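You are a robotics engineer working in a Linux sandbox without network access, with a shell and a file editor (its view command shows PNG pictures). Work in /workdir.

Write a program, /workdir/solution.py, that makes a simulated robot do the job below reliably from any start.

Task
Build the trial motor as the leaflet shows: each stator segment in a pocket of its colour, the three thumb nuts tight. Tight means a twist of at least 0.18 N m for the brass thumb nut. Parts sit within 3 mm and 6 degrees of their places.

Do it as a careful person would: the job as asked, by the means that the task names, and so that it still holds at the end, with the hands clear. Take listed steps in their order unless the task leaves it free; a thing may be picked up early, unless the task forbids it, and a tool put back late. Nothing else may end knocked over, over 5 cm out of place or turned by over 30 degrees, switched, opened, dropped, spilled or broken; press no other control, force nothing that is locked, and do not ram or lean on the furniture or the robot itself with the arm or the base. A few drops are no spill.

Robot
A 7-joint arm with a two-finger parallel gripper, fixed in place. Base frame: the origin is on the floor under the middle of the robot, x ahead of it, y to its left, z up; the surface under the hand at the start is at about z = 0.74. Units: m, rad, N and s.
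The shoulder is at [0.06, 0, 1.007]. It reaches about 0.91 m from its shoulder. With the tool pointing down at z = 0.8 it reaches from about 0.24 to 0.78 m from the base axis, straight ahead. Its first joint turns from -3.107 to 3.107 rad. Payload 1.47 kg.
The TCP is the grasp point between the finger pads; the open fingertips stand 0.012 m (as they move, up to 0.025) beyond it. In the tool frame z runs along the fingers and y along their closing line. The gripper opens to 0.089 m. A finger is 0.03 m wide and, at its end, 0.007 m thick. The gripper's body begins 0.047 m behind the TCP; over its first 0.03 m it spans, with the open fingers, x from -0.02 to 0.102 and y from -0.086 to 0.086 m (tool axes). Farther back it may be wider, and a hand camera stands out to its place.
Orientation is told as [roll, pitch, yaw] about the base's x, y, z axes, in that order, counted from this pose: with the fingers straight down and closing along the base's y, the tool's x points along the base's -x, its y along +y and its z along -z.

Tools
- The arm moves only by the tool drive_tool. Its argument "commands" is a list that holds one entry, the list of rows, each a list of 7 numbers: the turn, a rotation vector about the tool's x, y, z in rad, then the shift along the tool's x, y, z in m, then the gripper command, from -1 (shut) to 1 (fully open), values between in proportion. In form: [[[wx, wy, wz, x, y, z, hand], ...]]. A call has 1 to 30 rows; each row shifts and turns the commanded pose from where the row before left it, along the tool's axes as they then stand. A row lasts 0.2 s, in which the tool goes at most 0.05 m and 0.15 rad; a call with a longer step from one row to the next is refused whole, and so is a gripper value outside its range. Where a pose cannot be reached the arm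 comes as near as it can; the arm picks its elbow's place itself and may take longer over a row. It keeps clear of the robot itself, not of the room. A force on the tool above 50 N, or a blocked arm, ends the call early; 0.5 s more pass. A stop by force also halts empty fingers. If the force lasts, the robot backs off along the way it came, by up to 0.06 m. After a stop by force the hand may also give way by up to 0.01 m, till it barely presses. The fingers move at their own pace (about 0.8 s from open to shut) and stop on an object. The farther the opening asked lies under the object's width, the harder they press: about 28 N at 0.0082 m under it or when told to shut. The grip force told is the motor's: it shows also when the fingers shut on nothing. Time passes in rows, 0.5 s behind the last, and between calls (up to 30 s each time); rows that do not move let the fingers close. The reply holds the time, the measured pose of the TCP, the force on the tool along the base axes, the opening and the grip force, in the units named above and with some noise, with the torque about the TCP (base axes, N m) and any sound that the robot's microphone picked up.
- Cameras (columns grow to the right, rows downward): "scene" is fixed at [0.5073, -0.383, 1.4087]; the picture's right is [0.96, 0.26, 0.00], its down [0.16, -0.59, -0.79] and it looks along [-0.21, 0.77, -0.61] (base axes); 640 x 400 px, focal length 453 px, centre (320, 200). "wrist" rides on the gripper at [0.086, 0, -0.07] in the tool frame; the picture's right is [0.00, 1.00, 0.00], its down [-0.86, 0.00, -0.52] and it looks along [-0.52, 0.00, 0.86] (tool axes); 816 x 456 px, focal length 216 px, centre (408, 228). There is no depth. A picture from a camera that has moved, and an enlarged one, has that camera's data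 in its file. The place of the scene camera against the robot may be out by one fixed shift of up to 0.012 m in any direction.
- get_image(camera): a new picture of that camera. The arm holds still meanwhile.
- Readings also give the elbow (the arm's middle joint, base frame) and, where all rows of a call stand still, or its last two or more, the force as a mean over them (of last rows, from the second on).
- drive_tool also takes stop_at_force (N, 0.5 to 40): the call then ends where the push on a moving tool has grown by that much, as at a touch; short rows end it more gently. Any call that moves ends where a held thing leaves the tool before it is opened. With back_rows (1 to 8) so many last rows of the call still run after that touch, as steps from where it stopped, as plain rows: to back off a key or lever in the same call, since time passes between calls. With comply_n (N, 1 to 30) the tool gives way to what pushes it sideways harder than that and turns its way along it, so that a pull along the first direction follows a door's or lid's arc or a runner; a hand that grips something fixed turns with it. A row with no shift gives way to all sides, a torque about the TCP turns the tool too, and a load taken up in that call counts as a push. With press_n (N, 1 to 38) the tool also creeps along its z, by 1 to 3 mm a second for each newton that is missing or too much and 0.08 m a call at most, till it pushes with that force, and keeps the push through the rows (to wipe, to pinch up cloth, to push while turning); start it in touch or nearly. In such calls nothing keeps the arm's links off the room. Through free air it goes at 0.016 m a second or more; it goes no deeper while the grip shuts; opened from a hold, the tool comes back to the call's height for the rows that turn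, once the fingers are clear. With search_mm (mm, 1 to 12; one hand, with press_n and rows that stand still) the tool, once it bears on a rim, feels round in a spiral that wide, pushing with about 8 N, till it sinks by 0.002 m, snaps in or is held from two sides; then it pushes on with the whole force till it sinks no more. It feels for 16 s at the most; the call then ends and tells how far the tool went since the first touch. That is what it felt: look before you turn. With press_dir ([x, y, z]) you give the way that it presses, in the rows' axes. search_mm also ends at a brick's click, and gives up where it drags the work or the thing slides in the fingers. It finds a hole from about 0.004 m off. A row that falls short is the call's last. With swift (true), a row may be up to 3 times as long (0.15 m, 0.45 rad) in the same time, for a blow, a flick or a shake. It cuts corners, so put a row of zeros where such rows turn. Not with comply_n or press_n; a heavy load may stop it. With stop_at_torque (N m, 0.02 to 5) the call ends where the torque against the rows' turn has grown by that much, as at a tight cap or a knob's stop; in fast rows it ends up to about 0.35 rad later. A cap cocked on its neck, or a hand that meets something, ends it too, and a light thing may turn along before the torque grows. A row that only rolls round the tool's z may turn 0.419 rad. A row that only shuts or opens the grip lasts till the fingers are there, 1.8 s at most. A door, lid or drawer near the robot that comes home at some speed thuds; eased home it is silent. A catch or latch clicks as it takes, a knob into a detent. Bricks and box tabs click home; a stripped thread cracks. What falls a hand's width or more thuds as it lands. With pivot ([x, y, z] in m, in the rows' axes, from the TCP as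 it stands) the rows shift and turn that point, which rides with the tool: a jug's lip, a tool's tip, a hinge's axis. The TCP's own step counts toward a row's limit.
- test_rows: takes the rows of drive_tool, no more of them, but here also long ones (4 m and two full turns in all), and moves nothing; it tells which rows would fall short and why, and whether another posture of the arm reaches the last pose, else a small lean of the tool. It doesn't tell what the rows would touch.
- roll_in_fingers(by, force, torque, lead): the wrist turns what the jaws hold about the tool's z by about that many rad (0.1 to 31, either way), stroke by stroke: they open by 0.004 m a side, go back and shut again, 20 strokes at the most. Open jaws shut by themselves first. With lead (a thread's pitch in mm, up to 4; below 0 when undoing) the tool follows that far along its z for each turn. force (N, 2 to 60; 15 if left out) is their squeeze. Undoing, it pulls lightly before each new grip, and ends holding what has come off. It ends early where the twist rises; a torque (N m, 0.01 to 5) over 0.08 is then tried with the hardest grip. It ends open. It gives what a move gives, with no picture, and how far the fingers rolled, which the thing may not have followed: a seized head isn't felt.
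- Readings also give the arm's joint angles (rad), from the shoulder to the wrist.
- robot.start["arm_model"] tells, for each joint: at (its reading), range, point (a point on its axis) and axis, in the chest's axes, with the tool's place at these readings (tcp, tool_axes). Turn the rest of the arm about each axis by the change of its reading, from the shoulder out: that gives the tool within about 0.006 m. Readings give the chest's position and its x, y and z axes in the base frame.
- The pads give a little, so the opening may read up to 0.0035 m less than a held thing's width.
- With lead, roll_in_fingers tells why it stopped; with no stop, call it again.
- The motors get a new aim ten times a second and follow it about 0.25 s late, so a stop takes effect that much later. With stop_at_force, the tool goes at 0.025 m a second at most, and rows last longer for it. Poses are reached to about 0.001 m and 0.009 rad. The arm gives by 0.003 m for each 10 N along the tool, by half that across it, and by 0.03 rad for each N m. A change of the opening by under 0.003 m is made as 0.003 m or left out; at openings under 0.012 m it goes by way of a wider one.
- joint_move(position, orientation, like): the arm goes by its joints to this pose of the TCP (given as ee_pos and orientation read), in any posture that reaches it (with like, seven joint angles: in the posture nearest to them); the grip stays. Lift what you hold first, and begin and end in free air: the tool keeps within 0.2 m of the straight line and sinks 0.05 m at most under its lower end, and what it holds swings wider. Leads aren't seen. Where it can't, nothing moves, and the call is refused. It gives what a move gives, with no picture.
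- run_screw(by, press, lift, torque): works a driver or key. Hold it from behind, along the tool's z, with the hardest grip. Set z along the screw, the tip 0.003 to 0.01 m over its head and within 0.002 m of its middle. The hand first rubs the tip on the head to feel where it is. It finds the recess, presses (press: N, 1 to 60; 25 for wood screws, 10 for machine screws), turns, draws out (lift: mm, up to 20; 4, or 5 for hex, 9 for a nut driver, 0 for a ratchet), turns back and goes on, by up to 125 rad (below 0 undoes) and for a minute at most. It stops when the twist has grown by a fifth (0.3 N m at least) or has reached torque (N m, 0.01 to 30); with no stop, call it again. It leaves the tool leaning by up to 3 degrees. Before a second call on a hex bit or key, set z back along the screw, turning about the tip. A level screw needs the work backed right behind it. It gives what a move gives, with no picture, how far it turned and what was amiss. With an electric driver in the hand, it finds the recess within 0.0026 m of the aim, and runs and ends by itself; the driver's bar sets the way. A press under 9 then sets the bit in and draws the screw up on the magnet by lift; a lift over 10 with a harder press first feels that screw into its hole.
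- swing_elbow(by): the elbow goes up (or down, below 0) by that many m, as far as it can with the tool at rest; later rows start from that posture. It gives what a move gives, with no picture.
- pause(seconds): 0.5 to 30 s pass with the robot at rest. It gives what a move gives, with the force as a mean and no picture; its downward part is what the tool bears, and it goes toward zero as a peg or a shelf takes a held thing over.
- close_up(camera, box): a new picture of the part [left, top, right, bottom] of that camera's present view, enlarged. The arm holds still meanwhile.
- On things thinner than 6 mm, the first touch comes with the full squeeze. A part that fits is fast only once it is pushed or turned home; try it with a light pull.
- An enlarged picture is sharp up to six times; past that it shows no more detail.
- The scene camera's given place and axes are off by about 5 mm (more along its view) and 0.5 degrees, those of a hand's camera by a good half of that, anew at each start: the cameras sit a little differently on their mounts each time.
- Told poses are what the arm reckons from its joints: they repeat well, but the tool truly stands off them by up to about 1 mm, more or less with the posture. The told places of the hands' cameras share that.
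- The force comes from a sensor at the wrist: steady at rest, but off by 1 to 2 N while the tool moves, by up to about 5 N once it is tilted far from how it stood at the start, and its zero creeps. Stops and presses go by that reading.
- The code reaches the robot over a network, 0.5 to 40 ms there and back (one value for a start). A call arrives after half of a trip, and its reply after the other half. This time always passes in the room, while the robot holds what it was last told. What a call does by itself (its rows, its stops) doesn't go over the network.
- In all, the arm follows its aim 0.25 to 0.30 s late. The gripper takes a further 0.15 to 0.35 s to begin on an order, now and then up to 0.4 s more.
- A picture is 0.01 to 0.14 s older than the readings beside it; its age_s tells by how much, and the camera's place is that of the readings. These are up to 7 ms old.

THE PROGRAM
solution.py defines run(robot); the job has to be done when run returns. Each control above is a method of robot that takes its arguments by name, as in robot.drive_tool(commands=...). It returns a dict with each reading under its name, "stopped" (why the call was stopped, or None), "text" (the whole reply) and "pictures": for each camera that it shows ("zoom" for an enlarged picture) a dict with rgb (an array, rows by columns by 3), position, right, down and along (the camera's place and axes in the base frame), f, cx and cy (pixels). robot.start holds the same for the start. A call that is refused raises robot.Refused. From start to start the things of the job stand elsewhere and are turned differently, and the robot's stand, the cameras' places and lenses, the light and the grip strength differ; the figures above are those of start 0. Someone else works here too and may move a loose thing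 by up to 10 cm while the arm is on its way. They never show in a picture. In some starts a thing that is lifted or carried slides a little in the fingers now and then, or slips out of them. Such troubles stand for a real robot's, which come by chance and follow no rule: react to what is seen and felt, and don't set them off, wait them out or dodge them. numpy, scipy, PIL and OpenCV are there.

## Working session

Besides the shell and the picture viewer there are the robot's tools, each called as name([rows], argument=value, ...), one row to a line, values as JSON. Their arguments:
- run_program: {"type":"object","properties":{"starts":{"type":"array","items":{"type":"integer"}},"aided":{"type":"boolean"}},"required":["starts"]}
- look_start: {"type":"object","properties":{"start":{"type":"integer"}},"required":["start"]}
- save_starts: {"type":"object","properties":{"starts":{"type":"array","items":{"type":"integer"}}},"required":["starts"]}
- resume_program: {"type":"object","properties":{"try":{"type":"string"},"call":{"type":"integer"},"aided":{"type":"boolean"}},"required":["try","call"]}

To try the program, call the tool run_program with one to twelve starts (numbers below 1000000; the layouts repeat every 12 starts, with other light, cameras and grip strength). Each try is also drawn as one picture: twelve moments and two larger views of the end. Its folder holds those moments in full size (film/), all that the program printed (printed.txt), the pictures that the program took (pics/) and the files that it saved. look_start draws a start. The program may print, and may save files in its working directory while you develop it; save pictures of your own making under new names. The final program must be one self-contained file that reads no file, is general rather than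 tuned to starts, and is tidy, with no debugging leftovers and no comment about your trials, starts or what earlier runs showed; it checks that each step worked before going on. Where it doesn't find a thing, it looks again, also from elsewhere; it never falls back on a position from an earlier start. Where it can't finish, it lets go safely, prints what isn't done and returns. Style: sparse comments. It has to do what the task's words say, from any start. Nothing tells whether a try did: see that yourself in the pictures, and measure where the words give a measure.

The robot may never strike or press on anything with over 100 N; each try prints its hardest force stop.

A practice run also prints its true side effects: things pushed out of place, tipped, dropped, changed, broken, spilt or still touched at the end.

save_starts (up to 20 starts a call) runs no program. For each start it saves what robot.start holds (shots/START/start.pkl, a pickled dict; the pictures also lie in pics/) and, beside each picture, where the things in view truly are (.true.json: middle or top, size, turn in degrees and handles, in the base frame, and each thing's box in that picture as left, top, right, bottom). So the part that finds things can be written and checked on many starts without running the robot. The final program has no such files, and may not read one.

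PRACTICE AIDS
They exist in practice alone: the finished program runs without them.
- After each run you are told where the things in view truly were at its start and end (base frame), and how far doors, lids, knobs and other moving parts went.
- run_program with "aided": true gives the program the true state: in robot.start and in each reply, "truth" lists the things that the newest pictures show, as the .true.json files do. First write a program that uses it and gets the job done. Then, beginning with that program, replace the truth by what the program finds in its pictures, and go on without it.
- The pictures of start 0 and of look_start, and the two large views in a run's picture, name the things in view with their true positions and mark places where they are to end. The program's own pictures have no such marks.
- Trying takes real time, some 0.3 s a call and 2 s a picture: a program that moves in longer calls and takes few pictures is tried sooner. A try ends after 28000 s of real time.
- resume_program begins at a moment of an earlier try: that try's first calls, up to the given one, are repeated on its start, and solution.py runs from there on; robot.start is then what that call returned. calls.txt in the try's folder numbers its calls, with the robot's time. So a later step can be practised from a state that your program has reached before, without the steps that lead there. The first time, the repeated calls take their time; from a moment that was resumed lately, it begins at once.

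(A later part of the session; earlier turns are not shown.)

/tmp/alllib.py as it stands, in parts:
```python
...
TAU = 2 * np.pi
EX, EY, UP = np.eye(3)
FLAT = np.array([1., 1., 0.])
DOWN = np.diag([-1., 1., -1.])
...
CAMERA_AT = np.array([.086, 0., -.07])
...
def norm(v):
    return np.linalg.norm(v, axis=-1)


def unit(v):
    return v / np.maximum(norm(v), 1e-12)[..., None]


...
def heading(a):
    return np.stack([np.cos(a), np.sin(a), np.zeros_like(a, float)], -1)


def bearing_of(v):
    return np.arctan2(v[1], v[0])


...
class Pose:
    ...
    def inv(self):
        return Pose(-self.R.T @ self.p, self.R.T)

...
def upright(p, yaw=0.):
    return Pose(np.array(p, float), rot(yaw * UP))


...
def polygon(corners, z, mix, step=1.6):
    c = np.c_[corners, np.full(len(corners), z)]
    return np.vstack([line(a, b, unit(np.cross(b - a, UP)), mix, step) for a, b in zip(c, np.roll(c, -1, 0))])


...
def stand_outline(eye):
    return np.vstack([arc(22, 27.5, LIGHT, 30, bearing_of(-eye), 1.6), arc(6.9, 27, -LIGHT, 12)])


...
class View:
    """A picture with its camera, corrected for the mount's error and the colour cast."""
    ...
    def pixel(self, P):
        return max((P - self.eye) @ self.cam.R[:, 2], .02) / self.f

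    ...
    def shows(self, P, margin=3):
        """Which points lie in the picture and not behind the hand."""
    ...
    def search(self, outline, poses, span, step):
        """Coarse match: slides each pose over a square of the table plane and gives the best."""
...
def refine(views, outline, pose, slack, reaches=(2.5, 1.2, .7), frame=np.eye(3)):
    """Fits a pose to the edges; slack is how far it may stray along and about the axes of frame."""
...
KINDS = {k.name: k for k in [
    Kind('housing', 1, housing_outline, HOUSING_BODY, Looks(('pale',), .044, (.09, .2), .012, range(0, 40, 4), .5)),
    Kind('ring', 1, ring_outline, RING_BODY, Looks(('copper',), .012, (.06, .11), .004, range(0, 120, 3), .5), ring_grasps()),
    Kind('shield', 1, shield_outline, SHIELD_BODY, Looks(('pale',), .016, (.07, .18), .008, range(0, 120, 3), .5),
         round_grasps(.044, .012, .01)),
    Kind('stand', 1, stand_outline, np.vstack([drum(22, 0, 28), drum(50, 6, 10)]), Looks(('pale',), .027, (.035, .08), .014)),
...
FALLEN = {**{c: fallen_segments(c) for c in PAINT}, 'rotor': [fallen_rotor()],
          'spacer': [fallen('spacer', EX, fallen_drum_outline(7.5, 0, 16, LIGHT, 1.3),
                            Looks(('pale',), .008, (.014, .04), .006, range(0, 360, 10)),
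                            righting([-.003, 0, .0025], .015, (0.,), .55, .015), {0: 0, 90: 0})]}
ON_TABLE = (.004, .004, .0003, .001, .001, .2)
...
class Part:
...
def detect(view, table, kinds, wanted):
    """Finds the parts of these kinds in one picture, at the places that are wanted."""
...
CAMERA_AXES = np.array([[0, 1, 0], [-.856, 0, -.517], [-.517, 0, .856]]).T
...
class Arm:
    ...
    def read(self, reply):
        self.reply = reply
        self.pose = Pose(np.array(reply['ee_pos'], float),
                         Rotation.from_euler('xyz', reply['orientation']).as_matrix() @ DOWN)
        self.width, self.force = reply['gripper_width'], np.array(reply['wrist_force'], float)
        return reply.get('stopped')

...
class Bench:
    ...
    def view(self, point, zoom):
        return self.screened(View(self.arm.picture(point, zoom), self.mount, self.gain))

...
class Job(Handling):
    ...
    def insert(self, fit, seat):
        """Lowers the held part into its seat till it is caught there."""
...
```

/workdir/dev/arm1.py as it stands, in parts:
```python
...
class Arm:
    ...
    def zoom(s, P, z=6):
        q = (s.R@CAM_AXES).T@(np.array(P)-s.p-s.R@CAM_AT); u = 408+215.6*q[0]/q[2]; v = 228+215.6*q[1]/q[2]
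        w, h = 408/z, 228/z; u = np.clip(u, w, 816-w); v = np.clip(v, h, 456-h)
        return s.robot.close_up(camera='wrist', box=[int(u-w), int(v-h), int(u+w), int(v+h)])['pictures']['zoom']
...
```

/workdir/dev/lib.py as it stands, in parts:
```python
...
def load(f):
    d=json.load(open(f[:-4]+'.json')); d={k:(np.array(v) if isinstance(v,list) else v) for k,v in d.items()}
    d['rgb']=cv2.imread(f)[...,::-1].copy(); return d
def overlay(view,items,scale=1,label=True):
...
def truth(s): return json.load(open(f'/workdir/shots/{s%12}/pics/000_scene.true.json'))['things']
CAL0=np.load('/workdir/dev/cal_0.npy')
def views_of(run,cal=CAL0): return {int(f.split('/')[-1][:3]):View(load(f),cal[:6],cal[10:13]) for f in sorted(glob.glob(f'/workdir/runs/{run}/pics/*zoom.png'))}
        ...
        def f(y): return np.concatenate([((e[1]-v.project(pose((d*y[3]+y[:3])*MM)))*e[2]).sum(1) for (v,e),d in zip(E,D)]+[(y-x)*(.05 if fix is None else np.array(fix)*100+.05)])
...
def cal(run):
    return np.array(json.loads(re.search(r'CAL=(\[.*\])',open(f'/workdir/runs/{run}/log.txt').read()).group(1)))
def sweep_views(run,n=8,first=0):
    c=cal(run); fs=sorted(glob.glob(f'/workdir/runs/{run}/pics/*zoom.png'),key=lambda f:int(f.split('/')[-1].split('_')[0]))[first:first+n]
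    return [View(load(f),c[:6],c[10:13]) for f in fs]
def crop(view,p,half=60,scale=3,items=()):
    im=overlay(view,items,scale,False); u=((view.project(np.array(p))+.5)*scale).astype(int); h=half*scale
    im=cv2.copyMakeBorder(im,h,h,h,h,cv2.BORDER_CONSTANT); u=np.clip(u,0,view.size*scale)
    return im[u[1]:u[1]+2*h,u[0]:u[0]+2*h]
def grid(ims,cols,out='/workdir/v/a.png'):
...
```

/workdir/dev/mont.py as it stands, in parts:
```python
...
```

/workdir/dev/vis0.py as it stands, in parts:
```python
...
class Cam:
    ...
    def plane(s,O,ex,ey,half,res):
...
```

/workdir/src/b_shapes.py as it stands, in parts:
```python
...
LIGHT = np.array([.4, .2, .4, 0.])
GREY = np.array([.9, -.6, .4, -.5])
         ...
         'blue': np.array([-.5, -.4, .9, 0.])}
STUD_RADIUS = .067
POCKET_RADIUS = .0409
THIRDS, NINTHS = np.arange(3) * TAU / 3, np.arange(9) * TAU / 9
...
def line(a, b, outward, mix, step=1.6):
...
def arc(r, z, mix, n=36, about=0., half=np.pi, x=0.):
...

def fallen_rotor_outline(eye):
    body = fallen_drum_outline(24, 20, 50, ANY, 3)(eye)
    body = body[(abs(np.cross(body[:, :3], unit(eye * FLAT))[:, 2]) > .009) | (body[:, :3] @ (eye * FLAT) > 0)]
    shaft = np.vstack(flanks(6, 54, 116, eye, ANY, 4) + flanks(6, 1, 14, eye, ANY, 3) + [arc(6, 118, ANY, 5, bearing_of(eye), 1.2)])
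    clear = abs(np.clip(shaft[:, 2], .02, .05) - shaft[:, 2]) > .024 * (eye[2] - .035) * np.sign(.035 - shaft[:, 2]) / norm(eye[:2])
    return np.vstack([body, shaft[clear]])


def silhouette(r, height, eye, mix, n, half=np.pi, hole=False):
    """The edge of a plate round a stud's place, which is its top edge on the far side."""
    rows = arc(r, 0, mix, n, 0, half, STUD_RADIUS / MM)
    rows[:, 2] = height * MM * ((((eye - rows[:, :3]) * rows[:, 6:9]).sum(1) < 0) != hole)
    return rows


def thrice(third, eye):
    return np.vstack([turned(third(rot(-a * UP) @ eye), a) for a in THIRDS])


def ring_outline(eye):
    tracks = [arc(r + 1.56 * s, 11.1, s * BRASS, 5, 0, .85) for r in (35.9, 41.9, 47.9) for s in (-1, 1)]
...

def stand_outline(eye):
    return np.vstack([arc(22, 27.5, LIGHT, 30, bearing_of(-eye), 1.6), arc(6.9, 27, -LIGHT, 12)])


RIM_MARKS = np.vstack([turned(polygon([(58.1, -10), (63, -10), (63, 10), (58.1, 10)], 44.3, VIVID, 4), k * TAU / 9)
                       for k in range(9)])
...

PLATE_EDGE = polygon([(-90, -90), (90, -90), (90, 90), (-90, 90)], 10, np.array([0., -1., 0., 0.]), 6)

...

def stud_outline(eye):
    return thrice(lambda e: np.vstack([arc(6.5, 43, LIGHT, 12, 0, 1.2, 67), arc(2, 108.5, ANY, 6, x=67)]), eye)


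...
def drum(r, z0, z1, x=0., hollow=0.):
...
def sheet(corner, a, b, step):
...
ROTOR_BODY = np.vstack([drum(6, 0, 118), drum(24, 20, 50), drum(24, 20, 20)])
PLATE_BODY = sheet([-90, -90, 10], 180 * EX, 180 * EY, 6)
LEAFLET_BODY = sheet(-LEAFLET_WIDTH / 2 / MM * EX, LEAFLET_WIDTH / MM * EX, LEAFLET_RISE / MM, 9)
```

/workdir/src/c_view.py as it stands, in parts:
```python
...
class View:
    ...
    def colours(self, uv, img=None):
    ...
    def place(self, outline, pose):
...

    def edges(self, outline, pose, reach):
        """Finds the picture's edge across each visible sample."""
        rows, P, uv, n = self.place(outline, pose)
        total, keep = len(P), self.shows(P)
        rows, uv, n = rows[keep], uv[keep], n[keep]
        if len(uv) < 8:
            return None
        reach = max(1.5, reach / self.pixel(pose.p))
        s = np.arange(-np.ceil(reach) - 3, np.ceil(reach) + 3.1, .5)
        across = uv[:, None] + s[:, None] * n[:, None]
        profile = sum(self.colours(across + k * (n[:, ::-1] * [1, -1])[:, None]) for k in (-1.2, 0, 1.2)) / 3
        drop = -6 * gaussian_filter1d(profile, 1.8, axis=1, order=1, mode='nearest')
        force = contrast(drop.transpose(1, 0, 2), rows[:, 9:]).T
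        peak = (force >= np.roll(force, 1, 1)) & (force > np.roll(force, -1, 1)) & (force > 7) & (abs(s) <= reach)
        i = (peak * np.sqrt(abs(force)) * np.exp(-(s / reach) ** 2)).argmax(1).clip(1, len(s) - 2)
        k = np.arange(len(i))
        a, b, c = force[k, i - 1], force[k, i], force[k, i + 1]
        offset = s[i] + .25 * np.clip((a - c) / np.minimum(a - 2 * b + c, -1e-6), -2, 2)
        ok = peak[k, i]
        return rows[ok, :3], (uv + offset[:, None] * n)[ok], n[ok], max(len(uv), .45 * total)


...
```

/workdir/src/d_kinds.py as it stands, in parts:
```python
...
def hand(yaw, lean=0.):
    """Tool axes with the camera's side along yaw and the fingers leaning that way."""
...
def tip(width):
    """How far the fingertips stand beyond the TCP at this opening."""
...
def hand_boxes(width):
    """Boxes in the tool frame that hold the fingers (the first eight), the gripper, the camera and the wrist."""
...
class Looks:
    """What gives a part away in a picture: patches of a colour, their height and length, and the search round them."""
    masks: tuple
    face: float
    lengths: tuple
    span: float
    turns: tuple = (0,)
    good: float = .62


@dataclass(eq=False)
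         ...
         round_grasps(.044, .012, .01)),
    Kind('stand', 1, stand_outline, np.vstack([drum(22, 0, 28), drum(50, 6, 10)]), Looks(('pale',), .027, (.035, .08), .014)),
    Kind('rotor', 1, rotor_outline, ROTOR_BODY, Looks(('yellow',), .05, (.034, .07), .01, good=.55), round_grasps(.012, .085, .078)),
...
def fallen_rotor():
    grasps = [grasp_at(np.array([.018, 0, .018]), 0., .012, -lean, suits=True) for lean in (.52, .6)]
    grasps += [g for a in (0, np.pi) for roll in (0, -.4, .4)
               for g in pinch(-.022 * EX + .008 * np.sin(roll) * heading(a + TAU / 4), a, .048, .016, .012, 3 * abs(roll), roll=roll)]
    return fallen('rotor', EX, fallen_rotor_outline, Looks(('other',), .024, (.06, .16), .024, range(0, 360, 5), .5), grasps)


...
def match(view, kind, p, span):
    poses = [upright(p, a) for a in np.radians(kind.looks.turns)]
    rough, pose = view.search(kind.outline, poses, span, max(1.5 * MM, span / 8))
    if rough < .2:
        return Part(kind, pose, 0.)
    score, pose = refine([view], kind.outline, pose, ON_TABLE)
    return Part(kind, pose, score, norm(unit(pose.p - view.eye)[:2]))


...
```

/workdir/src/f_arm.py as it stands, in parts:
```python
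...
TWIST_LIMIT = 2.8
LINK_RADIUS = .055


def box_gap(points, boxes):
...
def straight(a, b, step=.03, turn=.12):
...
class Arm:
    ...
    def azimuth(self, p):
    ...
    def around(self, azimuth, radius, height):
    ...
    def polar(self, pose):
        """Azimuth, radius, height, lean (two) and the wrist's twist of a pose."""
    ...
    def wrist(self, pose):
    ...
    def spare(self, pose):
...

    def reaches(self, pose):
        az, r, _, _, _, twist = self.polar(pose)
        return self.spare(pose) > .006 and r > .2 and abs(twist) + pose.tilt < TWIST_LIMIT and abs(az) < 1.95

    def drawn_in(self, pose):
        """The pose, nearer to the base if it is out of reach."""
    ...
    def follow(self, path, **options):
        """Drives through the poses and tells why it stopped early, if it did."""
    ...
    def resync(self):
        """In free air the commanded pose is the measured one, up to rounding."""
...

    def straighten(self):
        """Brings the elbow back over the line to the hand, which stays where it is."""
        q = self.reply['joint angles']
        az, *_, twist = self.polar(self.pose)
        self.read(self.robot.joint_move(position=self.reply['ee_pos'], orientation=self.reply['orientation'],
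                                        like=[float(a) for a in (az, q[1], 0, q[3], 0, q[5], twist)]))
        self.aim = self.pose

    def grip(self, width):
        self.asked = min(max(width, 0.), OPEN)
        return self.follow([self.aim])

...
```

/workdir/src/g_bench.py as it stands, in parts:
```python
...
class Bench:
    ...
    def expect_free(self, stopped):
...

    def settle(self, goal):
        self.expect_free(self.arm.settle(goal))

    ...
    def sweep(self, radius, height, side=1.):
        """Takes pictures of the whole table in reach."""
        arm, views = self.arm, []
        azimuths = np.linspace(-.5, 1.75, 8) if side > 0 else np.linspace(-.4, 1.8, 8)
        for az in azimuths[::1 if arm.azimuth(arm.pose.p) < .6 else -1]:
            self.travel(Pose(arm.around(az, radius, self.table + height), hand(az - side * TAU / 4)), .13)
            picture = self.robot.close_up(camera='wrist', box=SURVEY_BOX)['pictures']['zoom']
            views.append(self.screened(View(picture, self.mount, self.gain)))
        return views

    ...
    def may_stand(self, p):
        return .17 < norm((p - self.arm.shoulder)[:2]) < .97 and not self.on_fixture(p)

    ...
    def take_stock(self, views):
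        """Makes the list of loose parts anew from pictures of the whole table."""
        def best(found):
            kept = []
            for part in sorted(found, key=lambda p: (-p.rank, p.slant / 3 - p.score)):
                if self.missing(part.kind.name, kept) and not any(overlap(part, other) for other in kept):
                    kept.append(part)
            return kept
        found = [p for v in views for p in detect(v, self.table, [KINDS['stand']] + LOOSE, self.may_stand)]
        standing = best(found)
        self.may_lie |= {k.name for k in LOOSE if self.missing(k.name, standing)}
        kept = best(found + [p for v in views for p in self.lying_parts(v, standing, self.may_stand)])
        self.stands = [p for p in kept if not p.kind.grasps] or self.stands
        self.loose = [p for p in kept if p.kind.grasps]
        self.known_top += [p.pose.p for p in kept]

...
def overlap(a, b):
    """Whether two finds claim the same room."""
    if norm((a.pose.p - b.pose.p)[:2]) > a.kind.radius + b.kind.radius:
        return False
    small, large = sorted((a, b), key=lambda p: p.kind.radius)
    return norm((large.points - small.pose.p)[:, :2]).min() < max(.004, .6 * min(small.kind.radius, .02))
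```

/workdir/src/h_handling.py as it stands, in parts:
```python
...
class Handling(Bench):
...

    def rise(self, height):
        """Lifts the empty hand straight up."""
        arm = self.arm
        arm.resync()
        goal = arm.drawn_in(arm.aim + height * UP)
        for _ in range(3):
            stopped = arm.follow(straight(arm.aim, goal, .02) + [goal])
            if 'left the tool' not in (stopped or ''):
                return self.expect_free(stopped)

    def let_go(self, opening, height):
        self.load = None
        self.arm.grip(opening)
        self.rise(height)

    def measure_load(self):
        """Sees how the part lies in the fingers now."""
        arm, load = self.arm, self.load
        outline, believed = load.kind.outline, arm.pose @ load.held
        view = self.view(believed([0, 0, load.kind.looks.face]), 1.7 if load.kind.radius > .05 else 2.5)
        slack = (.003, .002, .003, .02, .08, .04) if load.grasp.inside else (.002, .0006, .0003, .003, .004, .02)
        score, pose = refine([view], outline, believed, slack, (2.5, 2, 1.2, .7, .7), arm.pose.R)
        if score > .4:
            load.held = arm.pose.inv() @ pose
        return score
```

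View /workdir/v/a.png

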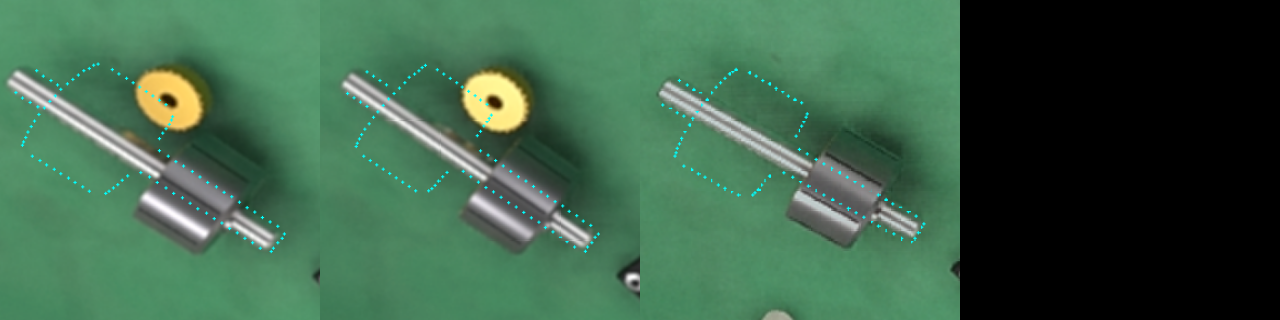

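```bash
cd /workdir && python3 - <<'E'
s=open('src/b_shapes.py').read()
a=s.index('def fallen_rotor_outline(eye):'); b=s.index('def silhouette(')
s=s[:a]+'''def fallen_rotor_outline(eye):
    """Polished steel mirrors the table, but for a band on top that lies between the eye and the sky."""
    middle = bearing_of(unit(eye * FLAT) - EX)

    def band(r, z0, z1, step, ends):
        rows = [line(r * heading(a) + (z0 + 1) * UP, r * heading(a) + (z1 - 1) * UP, heading(a + s * TAU / 4), GREY, step)
                for s in (-1, 1) for a in [middle + s * MIRROR_BAND]]
        for z, out in ends:
            rim = arc(r, z, GREY, int(.6 * r) + 1, middle, .9 * MIRROR_BAND)
            rim[:, 6:9] = out * UP
            rows.append(rim)
        return np.vstack(rows)
    body = band(24, 20, 50, 2.5, [(20, -1), (50, 1)])
    body = body[abs(body[:, :3] @ unit(np.cross(eye, UP))) > .0065]
    shaft = np.vstack([band(6, 52, 118, 3.5, [(118, 1)]), band(6, 0, 18, 3.5, [(0, -1)])])
    hidden = .024 * (eye[2] - .035) / norm(eye[:2])
    return np.vstack([body, shaft[(shaft[:, 2] > .05 + max(0., -hidden)) | (shaft[:, 2] < .02 - max(0., hidden))]])


'''+s[b:]
s=s.replace("STUD_RADIUS = .067\n","MIRROR_BAND = .85\nSTUD_RADIUS = .067\n")
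open('src/b_shapes.py','w').write(s)
E
ls runs/021_start5/pics | wc -l; ls runs/021_start5/pics | tail -4; ls runs/007_start17/pics | head -30 | tr '\n' ' '
cat > dev/t9.py <<'E'
from lib import *
ims=[]
K=FALLEN['rotor'][0]
for run,p,yaw in (('021_start5',np.array([.853,.196,.74]),-125),('021_start6',np.array([.788,.199,.74]),-119)):
  for v in sweep_views(run,400):
    if v.shows(p+.02*UP,50) and len(ims)<12:
        pose=upright(p,np.radians(yaw+90))
        sc,fit=refine([v],K.outline,pose,ON_TABLE)
        if sc<.3: continue
        s=v.pixel(p)
        im=crop(v,p+.02*UP,int(.075/s),3,[Part(K,fit)]); ims.append(cv2.resize(im,(320,320),interpolation=cv2.INTER_AREA)); print(run,(v.eye-p)*1e3,'%.2f'%sc,(fit.p-p)*1e3,np.degrees(fit.yaw-pose.yaw), [(round(f.score,2),np.round((f.pose.p-p)*1e3)) for f in detect(v,.74,[K],lambda p:True)])
grid(ims,4)
E
cd dev && python3 t9.py
```

```text
712
969_zoom.json
969_zoom.png
971_zoom.json
971_zoom.png
000_scene.json 000_scene.png 000_wrist.json 000_wrist.png 004_zoom.json 004_zoom.png 007_zoom.json 007_zoom.png 010_zoom.json 010_zoom.png 014_zoom.json 014_zoom.png 017_zoom.json 017_zoom.png 020_zoom.json 020_zoom.png 021_start5 [-227.57 -199.96  375.31] 0.34 [ 0.29 -0.18 -0.  ] -1.184523190190783 []
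021_start5 [-167.57 -191.1   375.4 ] 0.35 [-0.29  0.22 -0.01] -1.1316968578825615 [(np.float64(0.57), array([ 2., -0.,  0.]))]
021_start5 [-225.99   22.64  336.02] 0.53 [-0.16  0.95 -0.02] -0.06642342282924886 [(np.float64(0.52), array([-0.,  1., -0.]))]
021_start5 [-14.76  10.07 224.89] 0.46 [ 0.96  0.2  -0.02] 0.2013927193568808 []
021_start6 [-163.22 -203.73  379.12] 0.59 [ 0.55 -1.01 -0.01] -0.054479328415899926 []
```

View /workdir/v/a.png

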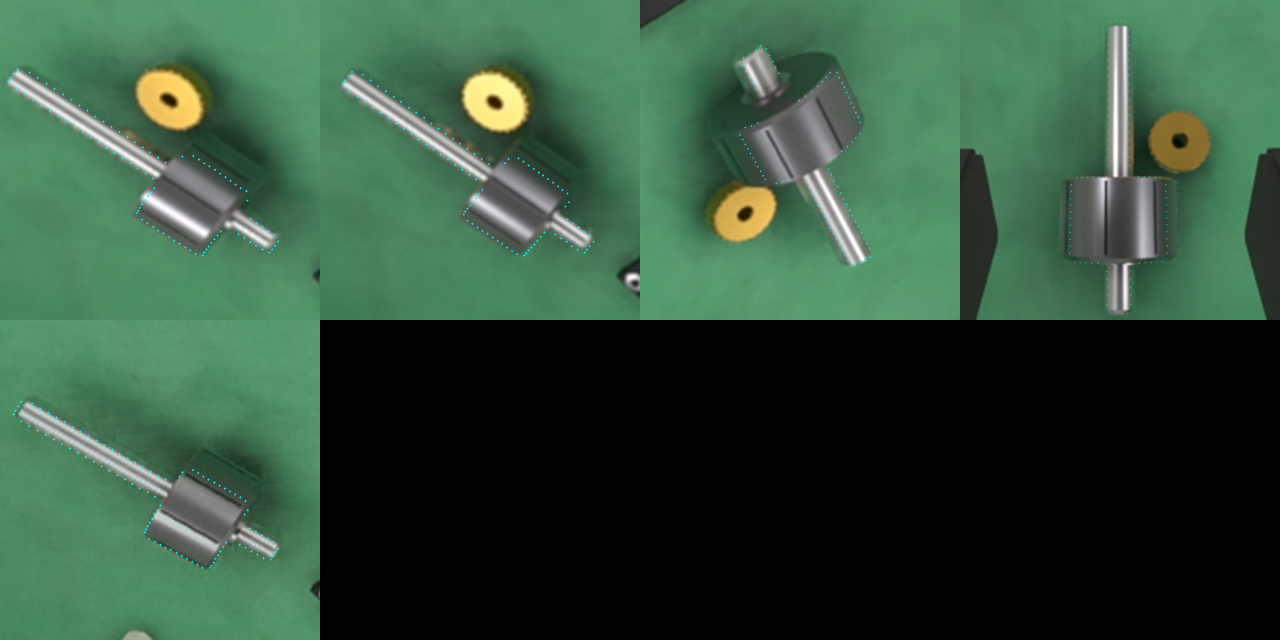

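```bash
cd /workdir && python3 - <<'E'
def sub(f,a,b):
    s=open(f).read(); assert s.count(a)==1,(f,a,s.count(a)); open(f,'w').write(s.replace(a,b))
sub('src/c_view.py','''    def edges(self, outline, pose, reach):''','''    def stands_out(self, outline, pose):
        """The share of an outline that has grey just inside and the table just outside."""
        _, P, uv, n = self.place(outline, pose)
        step = n * .003 / self.pixel(pose.p)
        inside, outside = (self.colours(uv + s * step, self.masks[m].astype(np.float32))[:, 0] for s, m in ((-1, 'neutral'), (1, 'table')))
        shown = self.shows(P)
        return (inside * outside)[shown].sum() / max(shown.sum(), .8 * len(P))

    def edges(self, outline, pose, reach):''')
sub('src/d_kinds.py','''    good: float = .62
''','''    good: float = .62
    blurred: bool = False
''')
sub('src/d_kinds.py',"Looks(('other',), .024, (.06, .16), .024, range(0, 360, 5), .5)","Looks(('neutral',), .024, (.06, .16), .024, range(0, 360, 5), .6, True)")
sub('src/d_kinds.py','''    return Part(kind, pose, score, norm(unit(pose.p - view.eye)[:2]))''','''    if kind.looks.blurred:
        score = view.stands_out(kind.outline, pose)
    return Part(kind, pose, score, norm(unit(pose.p - view.eye)[:2]))''')
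E
cat > dev/t9.py <<'E'
from lib import *
K=FALLEN['rotor'][0]; K.looks.good=.35
for run,p,n in (('021_start5',np.array([.853,.196,.74]),110),('021_start6',np.array([.788,.199,.74]),13),('021_start0',np.array([0,0,.74]),130),('021_start8',np.array([0,0,.74]),30)):
  print(run)
  for i,v in enumerate(sweep_views(run,n)):
    fs=detect(v,.74,[K],lambda p:True)
    if fs or v.shows(p+.02*UP,50): print(i,v.shows(p+.02*UP,50),[(round(float(f.score),2),np.round((f.pose.p-p)*1e3)[:2].tolist(),round(np.degrees(f.pose.yaw))) for f in fs])
E
cd dev && time python3 t9.py
```

```text
021_start5
5 True [(0.88, [1.0, -2.0], -35)]
21 False [(0.38, [-415.0, 408.0], -80)]
51 False [(0.51, [2.0, 4.0], -29)]
56 True [(0.93, [2.0, -0.0], -35)]
57 False [(0.47, [0.0, 2.0], -34)]
75 True [(0.96, [-0.0, 1.0], -35)]
81 True [(1.0, [1.0, 0.0], -35)]
88 False [(0.44, [-145.0, 144.0], 31)]
97 False [(0.36, [-131.0, 148.0], 20)]
98 True []
021_start6
2 True [(0.93, [2.0, -2.0], -29)]
3 False [(0.85, [-0.0, 0.0], -29)]
7 False [(0.38, [-955.0, 62.0], -120)]
021_start0
4 False [(0.42, [491.0, 384.0], 130)]
18 False [(0.38, [206.0, 520.0], -25)]
29 False [(0.42, [142.0, 410.0], 18)]
35 False [(0.39, [488.0, 337.0], -109)]
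42 False [(0.36, [496.0, 345.0], -110)]
43 False [(0.36, [486.0, 396.0], 129)]
53 False [(0.39, [460.0, 412.0], 140)]
69 True []
70 True []
74 False [(0.42, [481.0, 394.0], 140)]
78 False [(0.36, [516.0, 380.0], 19)]
79 False [(0.41, [488.0, 336.0], -111)]
86 False [(0.4, [497.0, 345.0], -105)]
94 False [(0.36, [471.0, 398.0], 131)]
95 False [(0.35, [488.0, 349.0], -100)]
100 True []
101 True []
105 False [(0.44, [481.0, 394.0], 140)]
110 False [(0.4, [489.0, 336.0], -109)]
115 False [(0.42, [499.0, 376.0], 130)]
120 False [(0.39, [497.0, 345.0], -105)]
021_start8
2 False [(0.36, [624.0, -48.0], -135)]
18 False [(0.37, [510.0, 275.0], -70), (0.36, [633.0, 264.0], -125)]
26 False [(0.36, [369.0, 250.0], -27)]
27 False [(0.36, [407.0, 156.0], -9)]
real	1m41.631s
user	1m40.812s
sys	0m0.873s
```

```bash
cd /workdir && sed -i "s/range(0, 360, 5), .6, True)/range(0, 360, 5), .65, True)/" src/d_kinds.py && grep -h -A6 -- '---- ring' runs/021_start{1,8,11}/log.txt | grep -E 'measure_load|inspect|foot'; cat > dev/t9.py <<'E'
from lib import *
for t in truth(8):
    if 'spacer' in t['name']: print(t['centre'])
def pics(run): return sorted(glob.glob(f'/workdir/runs/{run}/pics/*zoom.png'),key=lambda f:int(f.split('/')[-1].split('_')[0]))
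def pic_at(run,call):
    calls=[l.split() for l in open(f'/workdir/runs/{run}/calls.txt')]
    k=sum(1 for c in calls if c[0].isdigit() and int(c[0])<=call and c[-1]=='close_up')
    c=cal(run); return View(load(pics(run)[k-1]),c[:6],c[10:13])
ims=[]
for run in ('021_start1','021_start11'):
    L=open(f'/workdir/runs/{run}/log.txt').read().split('---- ring')[1]
    call=int(re.search(r'#(\d+) t\d+ measure_load',L).group(1))
    v=pic_at(run,call)
    tool=v.told@Pose(CAMERA_AT,CAMERA_AXES).inv()
    v.screens=[(tool.inv(),lo-.0007,hi+.0007) for lo,hi in hand_boxes(.039)[:8]]
    st=json.loads(open(f'/workdir/runs/{run}/states.txt').readline().split(' ',1)[1])
    p=tool([0,0,tip(.039)+.003])
    best=max((refine([v],ring_outline,upright(p,a),(.003,.002,.003,.02,.08,.04),(2.5,2,1.2,.7,.7),tool.R) for a in np.radians(range(0,120,3))),key=lambda f:f[0])
    print(best[0]); ims.append(overlay(v,[(ring_outline,best[1],'')],1))
print(ims[0].shape); grid(ims,1)
E
cd dev && python3 t9.py
```

```text
#331 t568 measure_load 0.98 d[ 0.   0.1 -1. ] r[ 0.1 -0.  -0.2] w56.0 true-est [14.9  3.9 -0.4] yaw 30.0 tilt 0
#335 t574 foot 74.6 F[0.6 0.6 0. ]
#338 t577 inspect ring 0.90 high -0.1 true-est [14.5  4.9 -0.7] yaw 30.0 tilt 0
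#284 t485 measure_load 0.93 d[-0.2 -0.8  0. ] r[0.  0.1 0.4] w56.1 true-est [15.5  2.9  0.6] yaw 29.0 tilt 0
#288 t490 foot 74.4 F[ 0.1  0.3 -0.7]
#291 t493 inspect ring 0.86 high -0.4 true-est [15.3  3.1 -0.4] yaw 30.0 tilt 0
#307 t511 measure_load 0.94 d[-0.6 -0.4 -1.7] r[ 0.1 -0.2 -1.8] w55.0 true-est [-12.8 -18.5   0.5] yaw -163.0 tilt 0
#309 t514 foot 74.7 F[-0.4 -0.1 -0.9]
#312 t517 inspect ring 0.86 high -0.3 true-est [-12.5 -17.8  -0.3] yaw -165.0 tilt 0
[0.538, -0.227, 0.748]
0.9801980198019802
0.95
(456, 816, 3)
```

View /workdir/v/a.png

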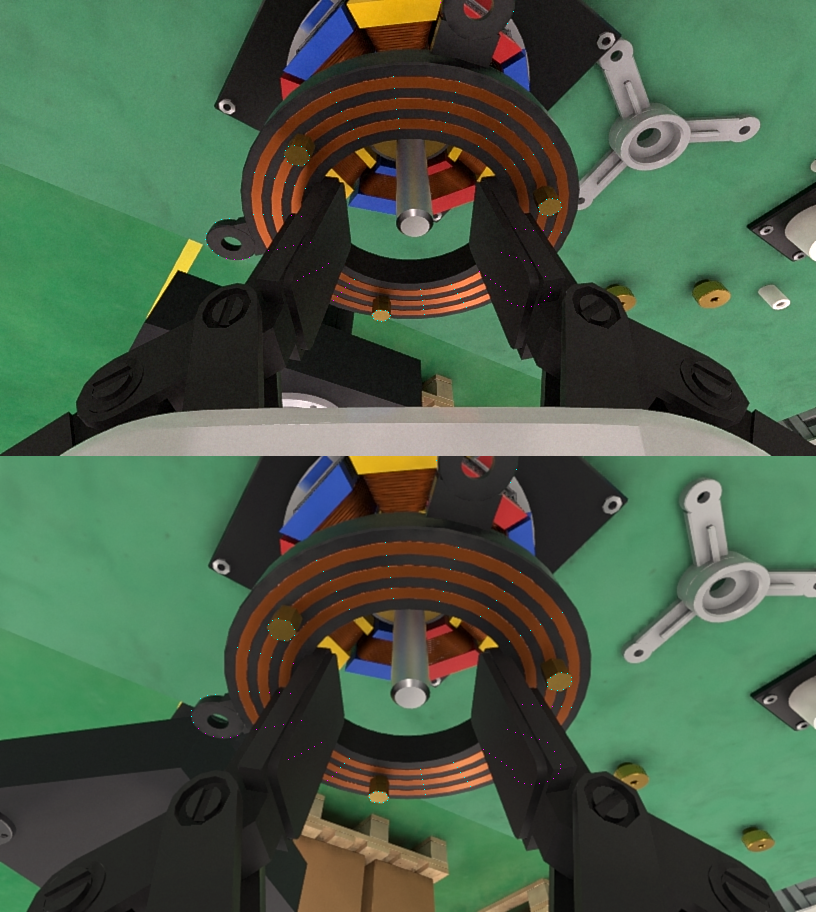

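```bash
cd /workdir && cat >> dev/lib.py <<'E'
def pics(run): return sorted(glob.glob(f'/workdir/runs/{run}/pics/*zoom.png'),key=lambda f:int(f.split('/')[-1].split('_')[0]))
def pic_at(run,call,c=None):
    calls=[l.split() for l in open(f'/workdir/runs/{run}/calls.txt')]
    k=sum(1 for x in calls if x[0].isdigit() and int(x[0])<=call and x[-1]=='close_up')
    c=cal(run) if c is None else c; return View(load(pics(run)[k-1]),c[:6],c[10:13])
E
cat > dev/t9.py <<'E'
from lib import *
vs=sweep_views('021_start8')
ims=[]
for v in vs:
    if v.eye[1]<0.05:
        fs=detect(v,.74,[KINDS['spacer'],KINDS['nut'],KINDS['stand']],lambda p:True); print([(f.kind.name,round(f.score,2),np.round(f.pose.p*1e3)[:2].tolist()) for f in fs])
        ims.append(overlay(v,fs))
grid(ims[:2],1)
E
cd dev && python3 t9.py
```

```text
[('spacer', np.float64(0.98), [661.0, -218.0]), ('spacer', np.float64(1.0), [671.0, -277.0]), ('spacer', np.float64(1.0), [538.0, -228.0]), ('nut', np.float64(0.91), [670.0, -168.0]), ('nut', np.float64(0.83), [363.0, -116.0]), ('nut', np.float64(0.76), [360.0, -259.0]), ('stand', np.float64(1.0), [615.0, -195.0])]
[('spacer', np.float64(0.95), [660.0, -217.0]), ('spacer', np.float64(0.94), [537.0, -227.0]), ('spacer', np.float64(1.0), [671.0, -277.0]), ('nut', np.float64(0.85), [669.0, -168.0]), ('nut', np.float64(0.85), [362.0, -116.0]), ('stand', np.float64(0.86), [615.0, -195.0])]
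[('nut', np.float64(0.73), [362.0, -115.0])]
```

View /workdir/v/a.png

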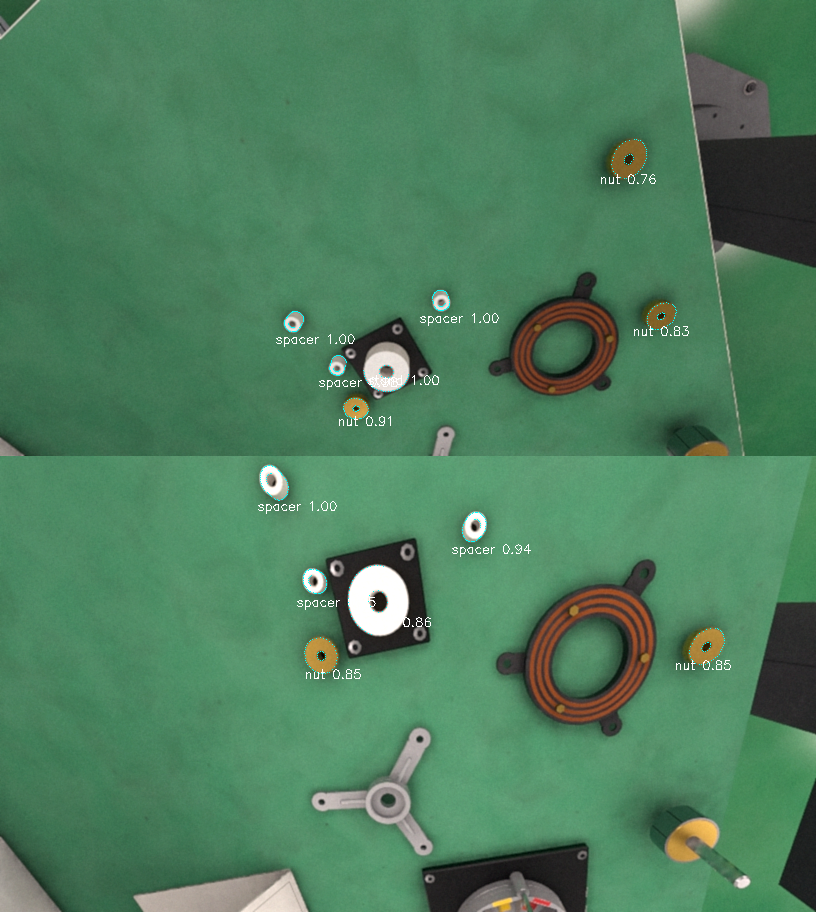

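```bash
cd /workdir && cat > dev/t9.py <<'E'
from lib import *
vs=[v for v in sweep_views('021_start8') if v.eye[1]<0.0]+[v for v in sweep_views('021_start0') if v.shows(np.array([.608,.262,.74]),60)]
for half in (33,34,35,36,37):
  for z in (4,6,8):
    E_=polygon([(-half,-half),(half,-half),(half,half),(-half,half)],z,np.array([0.,-1.,0,0]),6)
    ol=lambda eye: np.vstack([stand_outline(eye),E_[((eye-E_[:,:3])*E_[:,6:9]).sum(1)<.0]])
    out=[]
    for v in vs:
        p=np.array([.615,-.195,.74]) if v.eye[1]<0 else np.array([.608,.262,.74])
        s,pose=v.search(ol,[upright(p,a) for a in np.radians(range(0,90,5))],.003,.001)
        s,pose=refine([v],ol,pose,ON_TABLE); out.append('%.2f/%d'%(s,np.degrees(pose.yaw)))
    print(half,z,out)
E
cd dev && python3 t9.py
```

```text
33 4 ['0.77/6', '0.55/7', '0.00/0', '0.45/45']
33 6 ['0.80/-3', '0.55/8', '0.00/0', '0.78/41']
33 8 ['0.86/0', '0.57/10', '0.00/0', '0.81/47']
34 4 ['0.81/-3', '0.62/2', '0.00/0', '0.81/47']
34 6 ['0.88/0', '0.65/1', '0.00/0', '1.00/45']
34 8 ['0.89/1', '0.67/0', '0.00/0', '1.00/45']
35 4 ['0.88/0', '0.92/0', '0.00/0', '1.00/45']
35 6 ['0.88/1', '0.83/0', '0.00/0', '0.95/43']
35 8 ['0.74/1', '0.70/0', '0.00/0', '0.77/47']
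36 4 ['0.85/1', '0.61/2', '0.00/0', '0.64/45']
36 6 ['0.76/0', '0.60/2', '0.00/0', '0.77/48']
36 8 ['0.71/-1', '0.57/2', '0.00/0', '0.76/40']
37 4 ['0.76/0', '0.64/5', '0.00/0', '0.74/41']
37 6 ['0.71/-2', '0.63/4', '0.00/0', '0.79/38']
37 8 ['0.76/7', '0.56/4', '0.00/0', '0.74/38']
```

```bash
cd /workdir && cp -r src dev/old/src3 && cat > dev/ed.py <<'E'
def sub(f,a,b):
    f='/workdir/'+f; s=open(f).read(); assert s.count(a)==1,(f,a,s.count(a)); open(f,'w').write(s.replace(a,b))
def cut(f,a,b,new):
    f='/workdir/'+f; s=open(f).read(); i=s.index(a); j=s.index(b,i) if b else len(s); open(f,'w').write(s[:i]+new+s[j:])
E
python3 - <<'E'
import sys; sys.path.insert(0,'/workdir/dev')
from ed import *
# stand
cut('src/b_shapes.py','def stand_outline(eye):','RIM_MARKS =','''def black_square(half, z):
    """The edges of a plate that lie on the far side, where its top borders on the table."""
    rows = polygon(half * np.array([(-1, -1), (1, -1), (1, 1), (-1, 1)]), z, np.array([0., -1., 0., 0.]), 6)
    return lambda eye: rows[((eye - rows[:, :3]) * rows[:, 6:9]).sum(1) < 0]


plate_outline, stand_base_outline = black_square(90, 10), black_square(35, 5)


def stand_outline(eye):
    return np.vstack([arc(22, 27.5, LIGHT, 30, bearing_of(-eye), 1.6), arc(6.9, 27, -LIGHT, 12), stand_base_outline(eye)])


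''')
cut('src/b_shapes.py','PLATE_EDGE = polygon','def stud_outline','')
sub('src/b_shapes.py','PLATE_BODY =','STAND_BODY = np.vstack([drum(22, 5, 28), sheet([-35, -35, 7], 70 * EX, 70 * EY, 5)])\nPLATE_BODY =')
sub('src/d_kinds.py',"np.vstack([drum(22, 0, 28), drum(50, 6, 10)]), Looks(('pale',), .027, (.035, .08), .014))","STAND_BODY, Looks(('pale',), .027, (.035, .08), .014, range(0, 90, 6)))")
# arm
sub('src/f_arm.py','''        az, r, _, _, _, twist = self.polar(pose)
        return self.spare(pose) > .006 and r > .2 and abs(twist) + pose.tilt < TWIST_LIMIT and abs(az) < 1.95
''','''        az, *_, twist = self.polar(pose)
        return self.spare(pose) > .006 and self.leeway(pose) > 0 and abs(twist) + pose.tilt < TWIST_LIMIT and abs(az) < 1.95
''')
sub('src/f_arm.py','''    def reaches(self, pose):''','''    def leeway(self, pose):
        """How much nearer to the robot's body the wrist may come."""
        return (self.wrist(pose) - self.shoulder) @ heading(self.azimuth(pose.p)) - BODY_ROOM

    def reaches(self, pose):''')
sub('src/f_arm.py','LINK_RADIUS = .055\n','LINK_RADIUS = .055\nBODY_ROOM = .19\n')
cut('src/f_arm.py','    def straighten(self):','    def grip(self','''    def awry(self):
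        """Whether the elbow or the wrist has wandered out of the arm's plane."""
        q = np.abs(self.reply['joint angles'])
        return q[4] > 1.9 or self.pose.tilt < .2 and max(q[2], q[4]) > .5

    def straighten(self):
        """Goes by the joints to a plain posture, with the fingers down at the present height."""
        az, radius, height, _, _, twist = self.polar(self.pose)
        twist = np.clip(twist, -2, 2)
        goal = Pose(self.around(az, np.clip(radius, .4, .52), height), hand(az - twist))
        self.read(self.robot.joint_move(position=goal.p.tolist(), like=[float(a) for a in (az, 0, 0, 1.4, 0, 1.4, twist)],
                                        orientation=Rotation.from_matrix(goal.R @ DOWN).as_euler('xyz').tolist()))
        self.aim = self.pose

''')
# bench
sub('src/g_bench.py','''    def settle(self, goal):''','''    def rise(self, height):
        """Lifts the empty hand straight up."""
        arm = self.arm
        arm.resync()
        goal = arm.drawn_in(arm.aim + height * UP)
        for _ in range(3):
            stopped = arm.follow(straight(arm.aim, goal, .02) + [goal])
            if 'left the tool' not in (stopped or ''):
                return self.expect_free(stopped)

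    def rise_to(self, height):
        if self.arm.pose.p[2] < self.table + height - .005:
            self.rise(self.table + height - self.arm.pose.p[2])

    def unwind(self):
        if self.arm.awry():
            try:
                self.rise_to(.29)
            except Trouble:
                if self.arm.pose.p[2] < self.table + .2:
                    raise
            self.arm.straighten()

    def settle(self, goal):''')
cut('src/h_handling.py','    def rise(self, height):','    def let_go(','')
sub('src/g_bench.py','''        arm, views = self.arm, []
        azimuths =''','''        arm, views = self.arm, []
        self.unwind()
        azimuths =''')
sub('src/g_bench.py','return .17 < norm(','return .24 < norm(')
sub('src/g_bench.py','self.known_top += [p.pose.p for p in kept]','self.known_top += [p.pose.p for p in kept if p.score > .75 and not p.kind.rest]')
sub('src/g_bench.py','''    small, large = sorted((a, b), key=lambda p: p.kind.radius)
''','''    small, large = sorted((a, b), key=lambda p: p.kind.radius)
    if a.kind.name != b.kind.name and small.score > .85 and norm(a.pose.p - b.pose.p) > .03:
        return False
''')
E
sed -n 1,100p src/h_handling.py | grep -n "def " 
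```

```text
3:def cramped(gap):
10:    def __init__(self, robot):
14:    def strain(self, pose):
20:    def plan_grasp(self, part, seats):
41:    def over(self, part, grasp, room):
46:    def approach(self, name, seats):
71:    def look_round(self, name, place):
79:    def look_for(self, name):
87:    def take(self, part, grasp):
```

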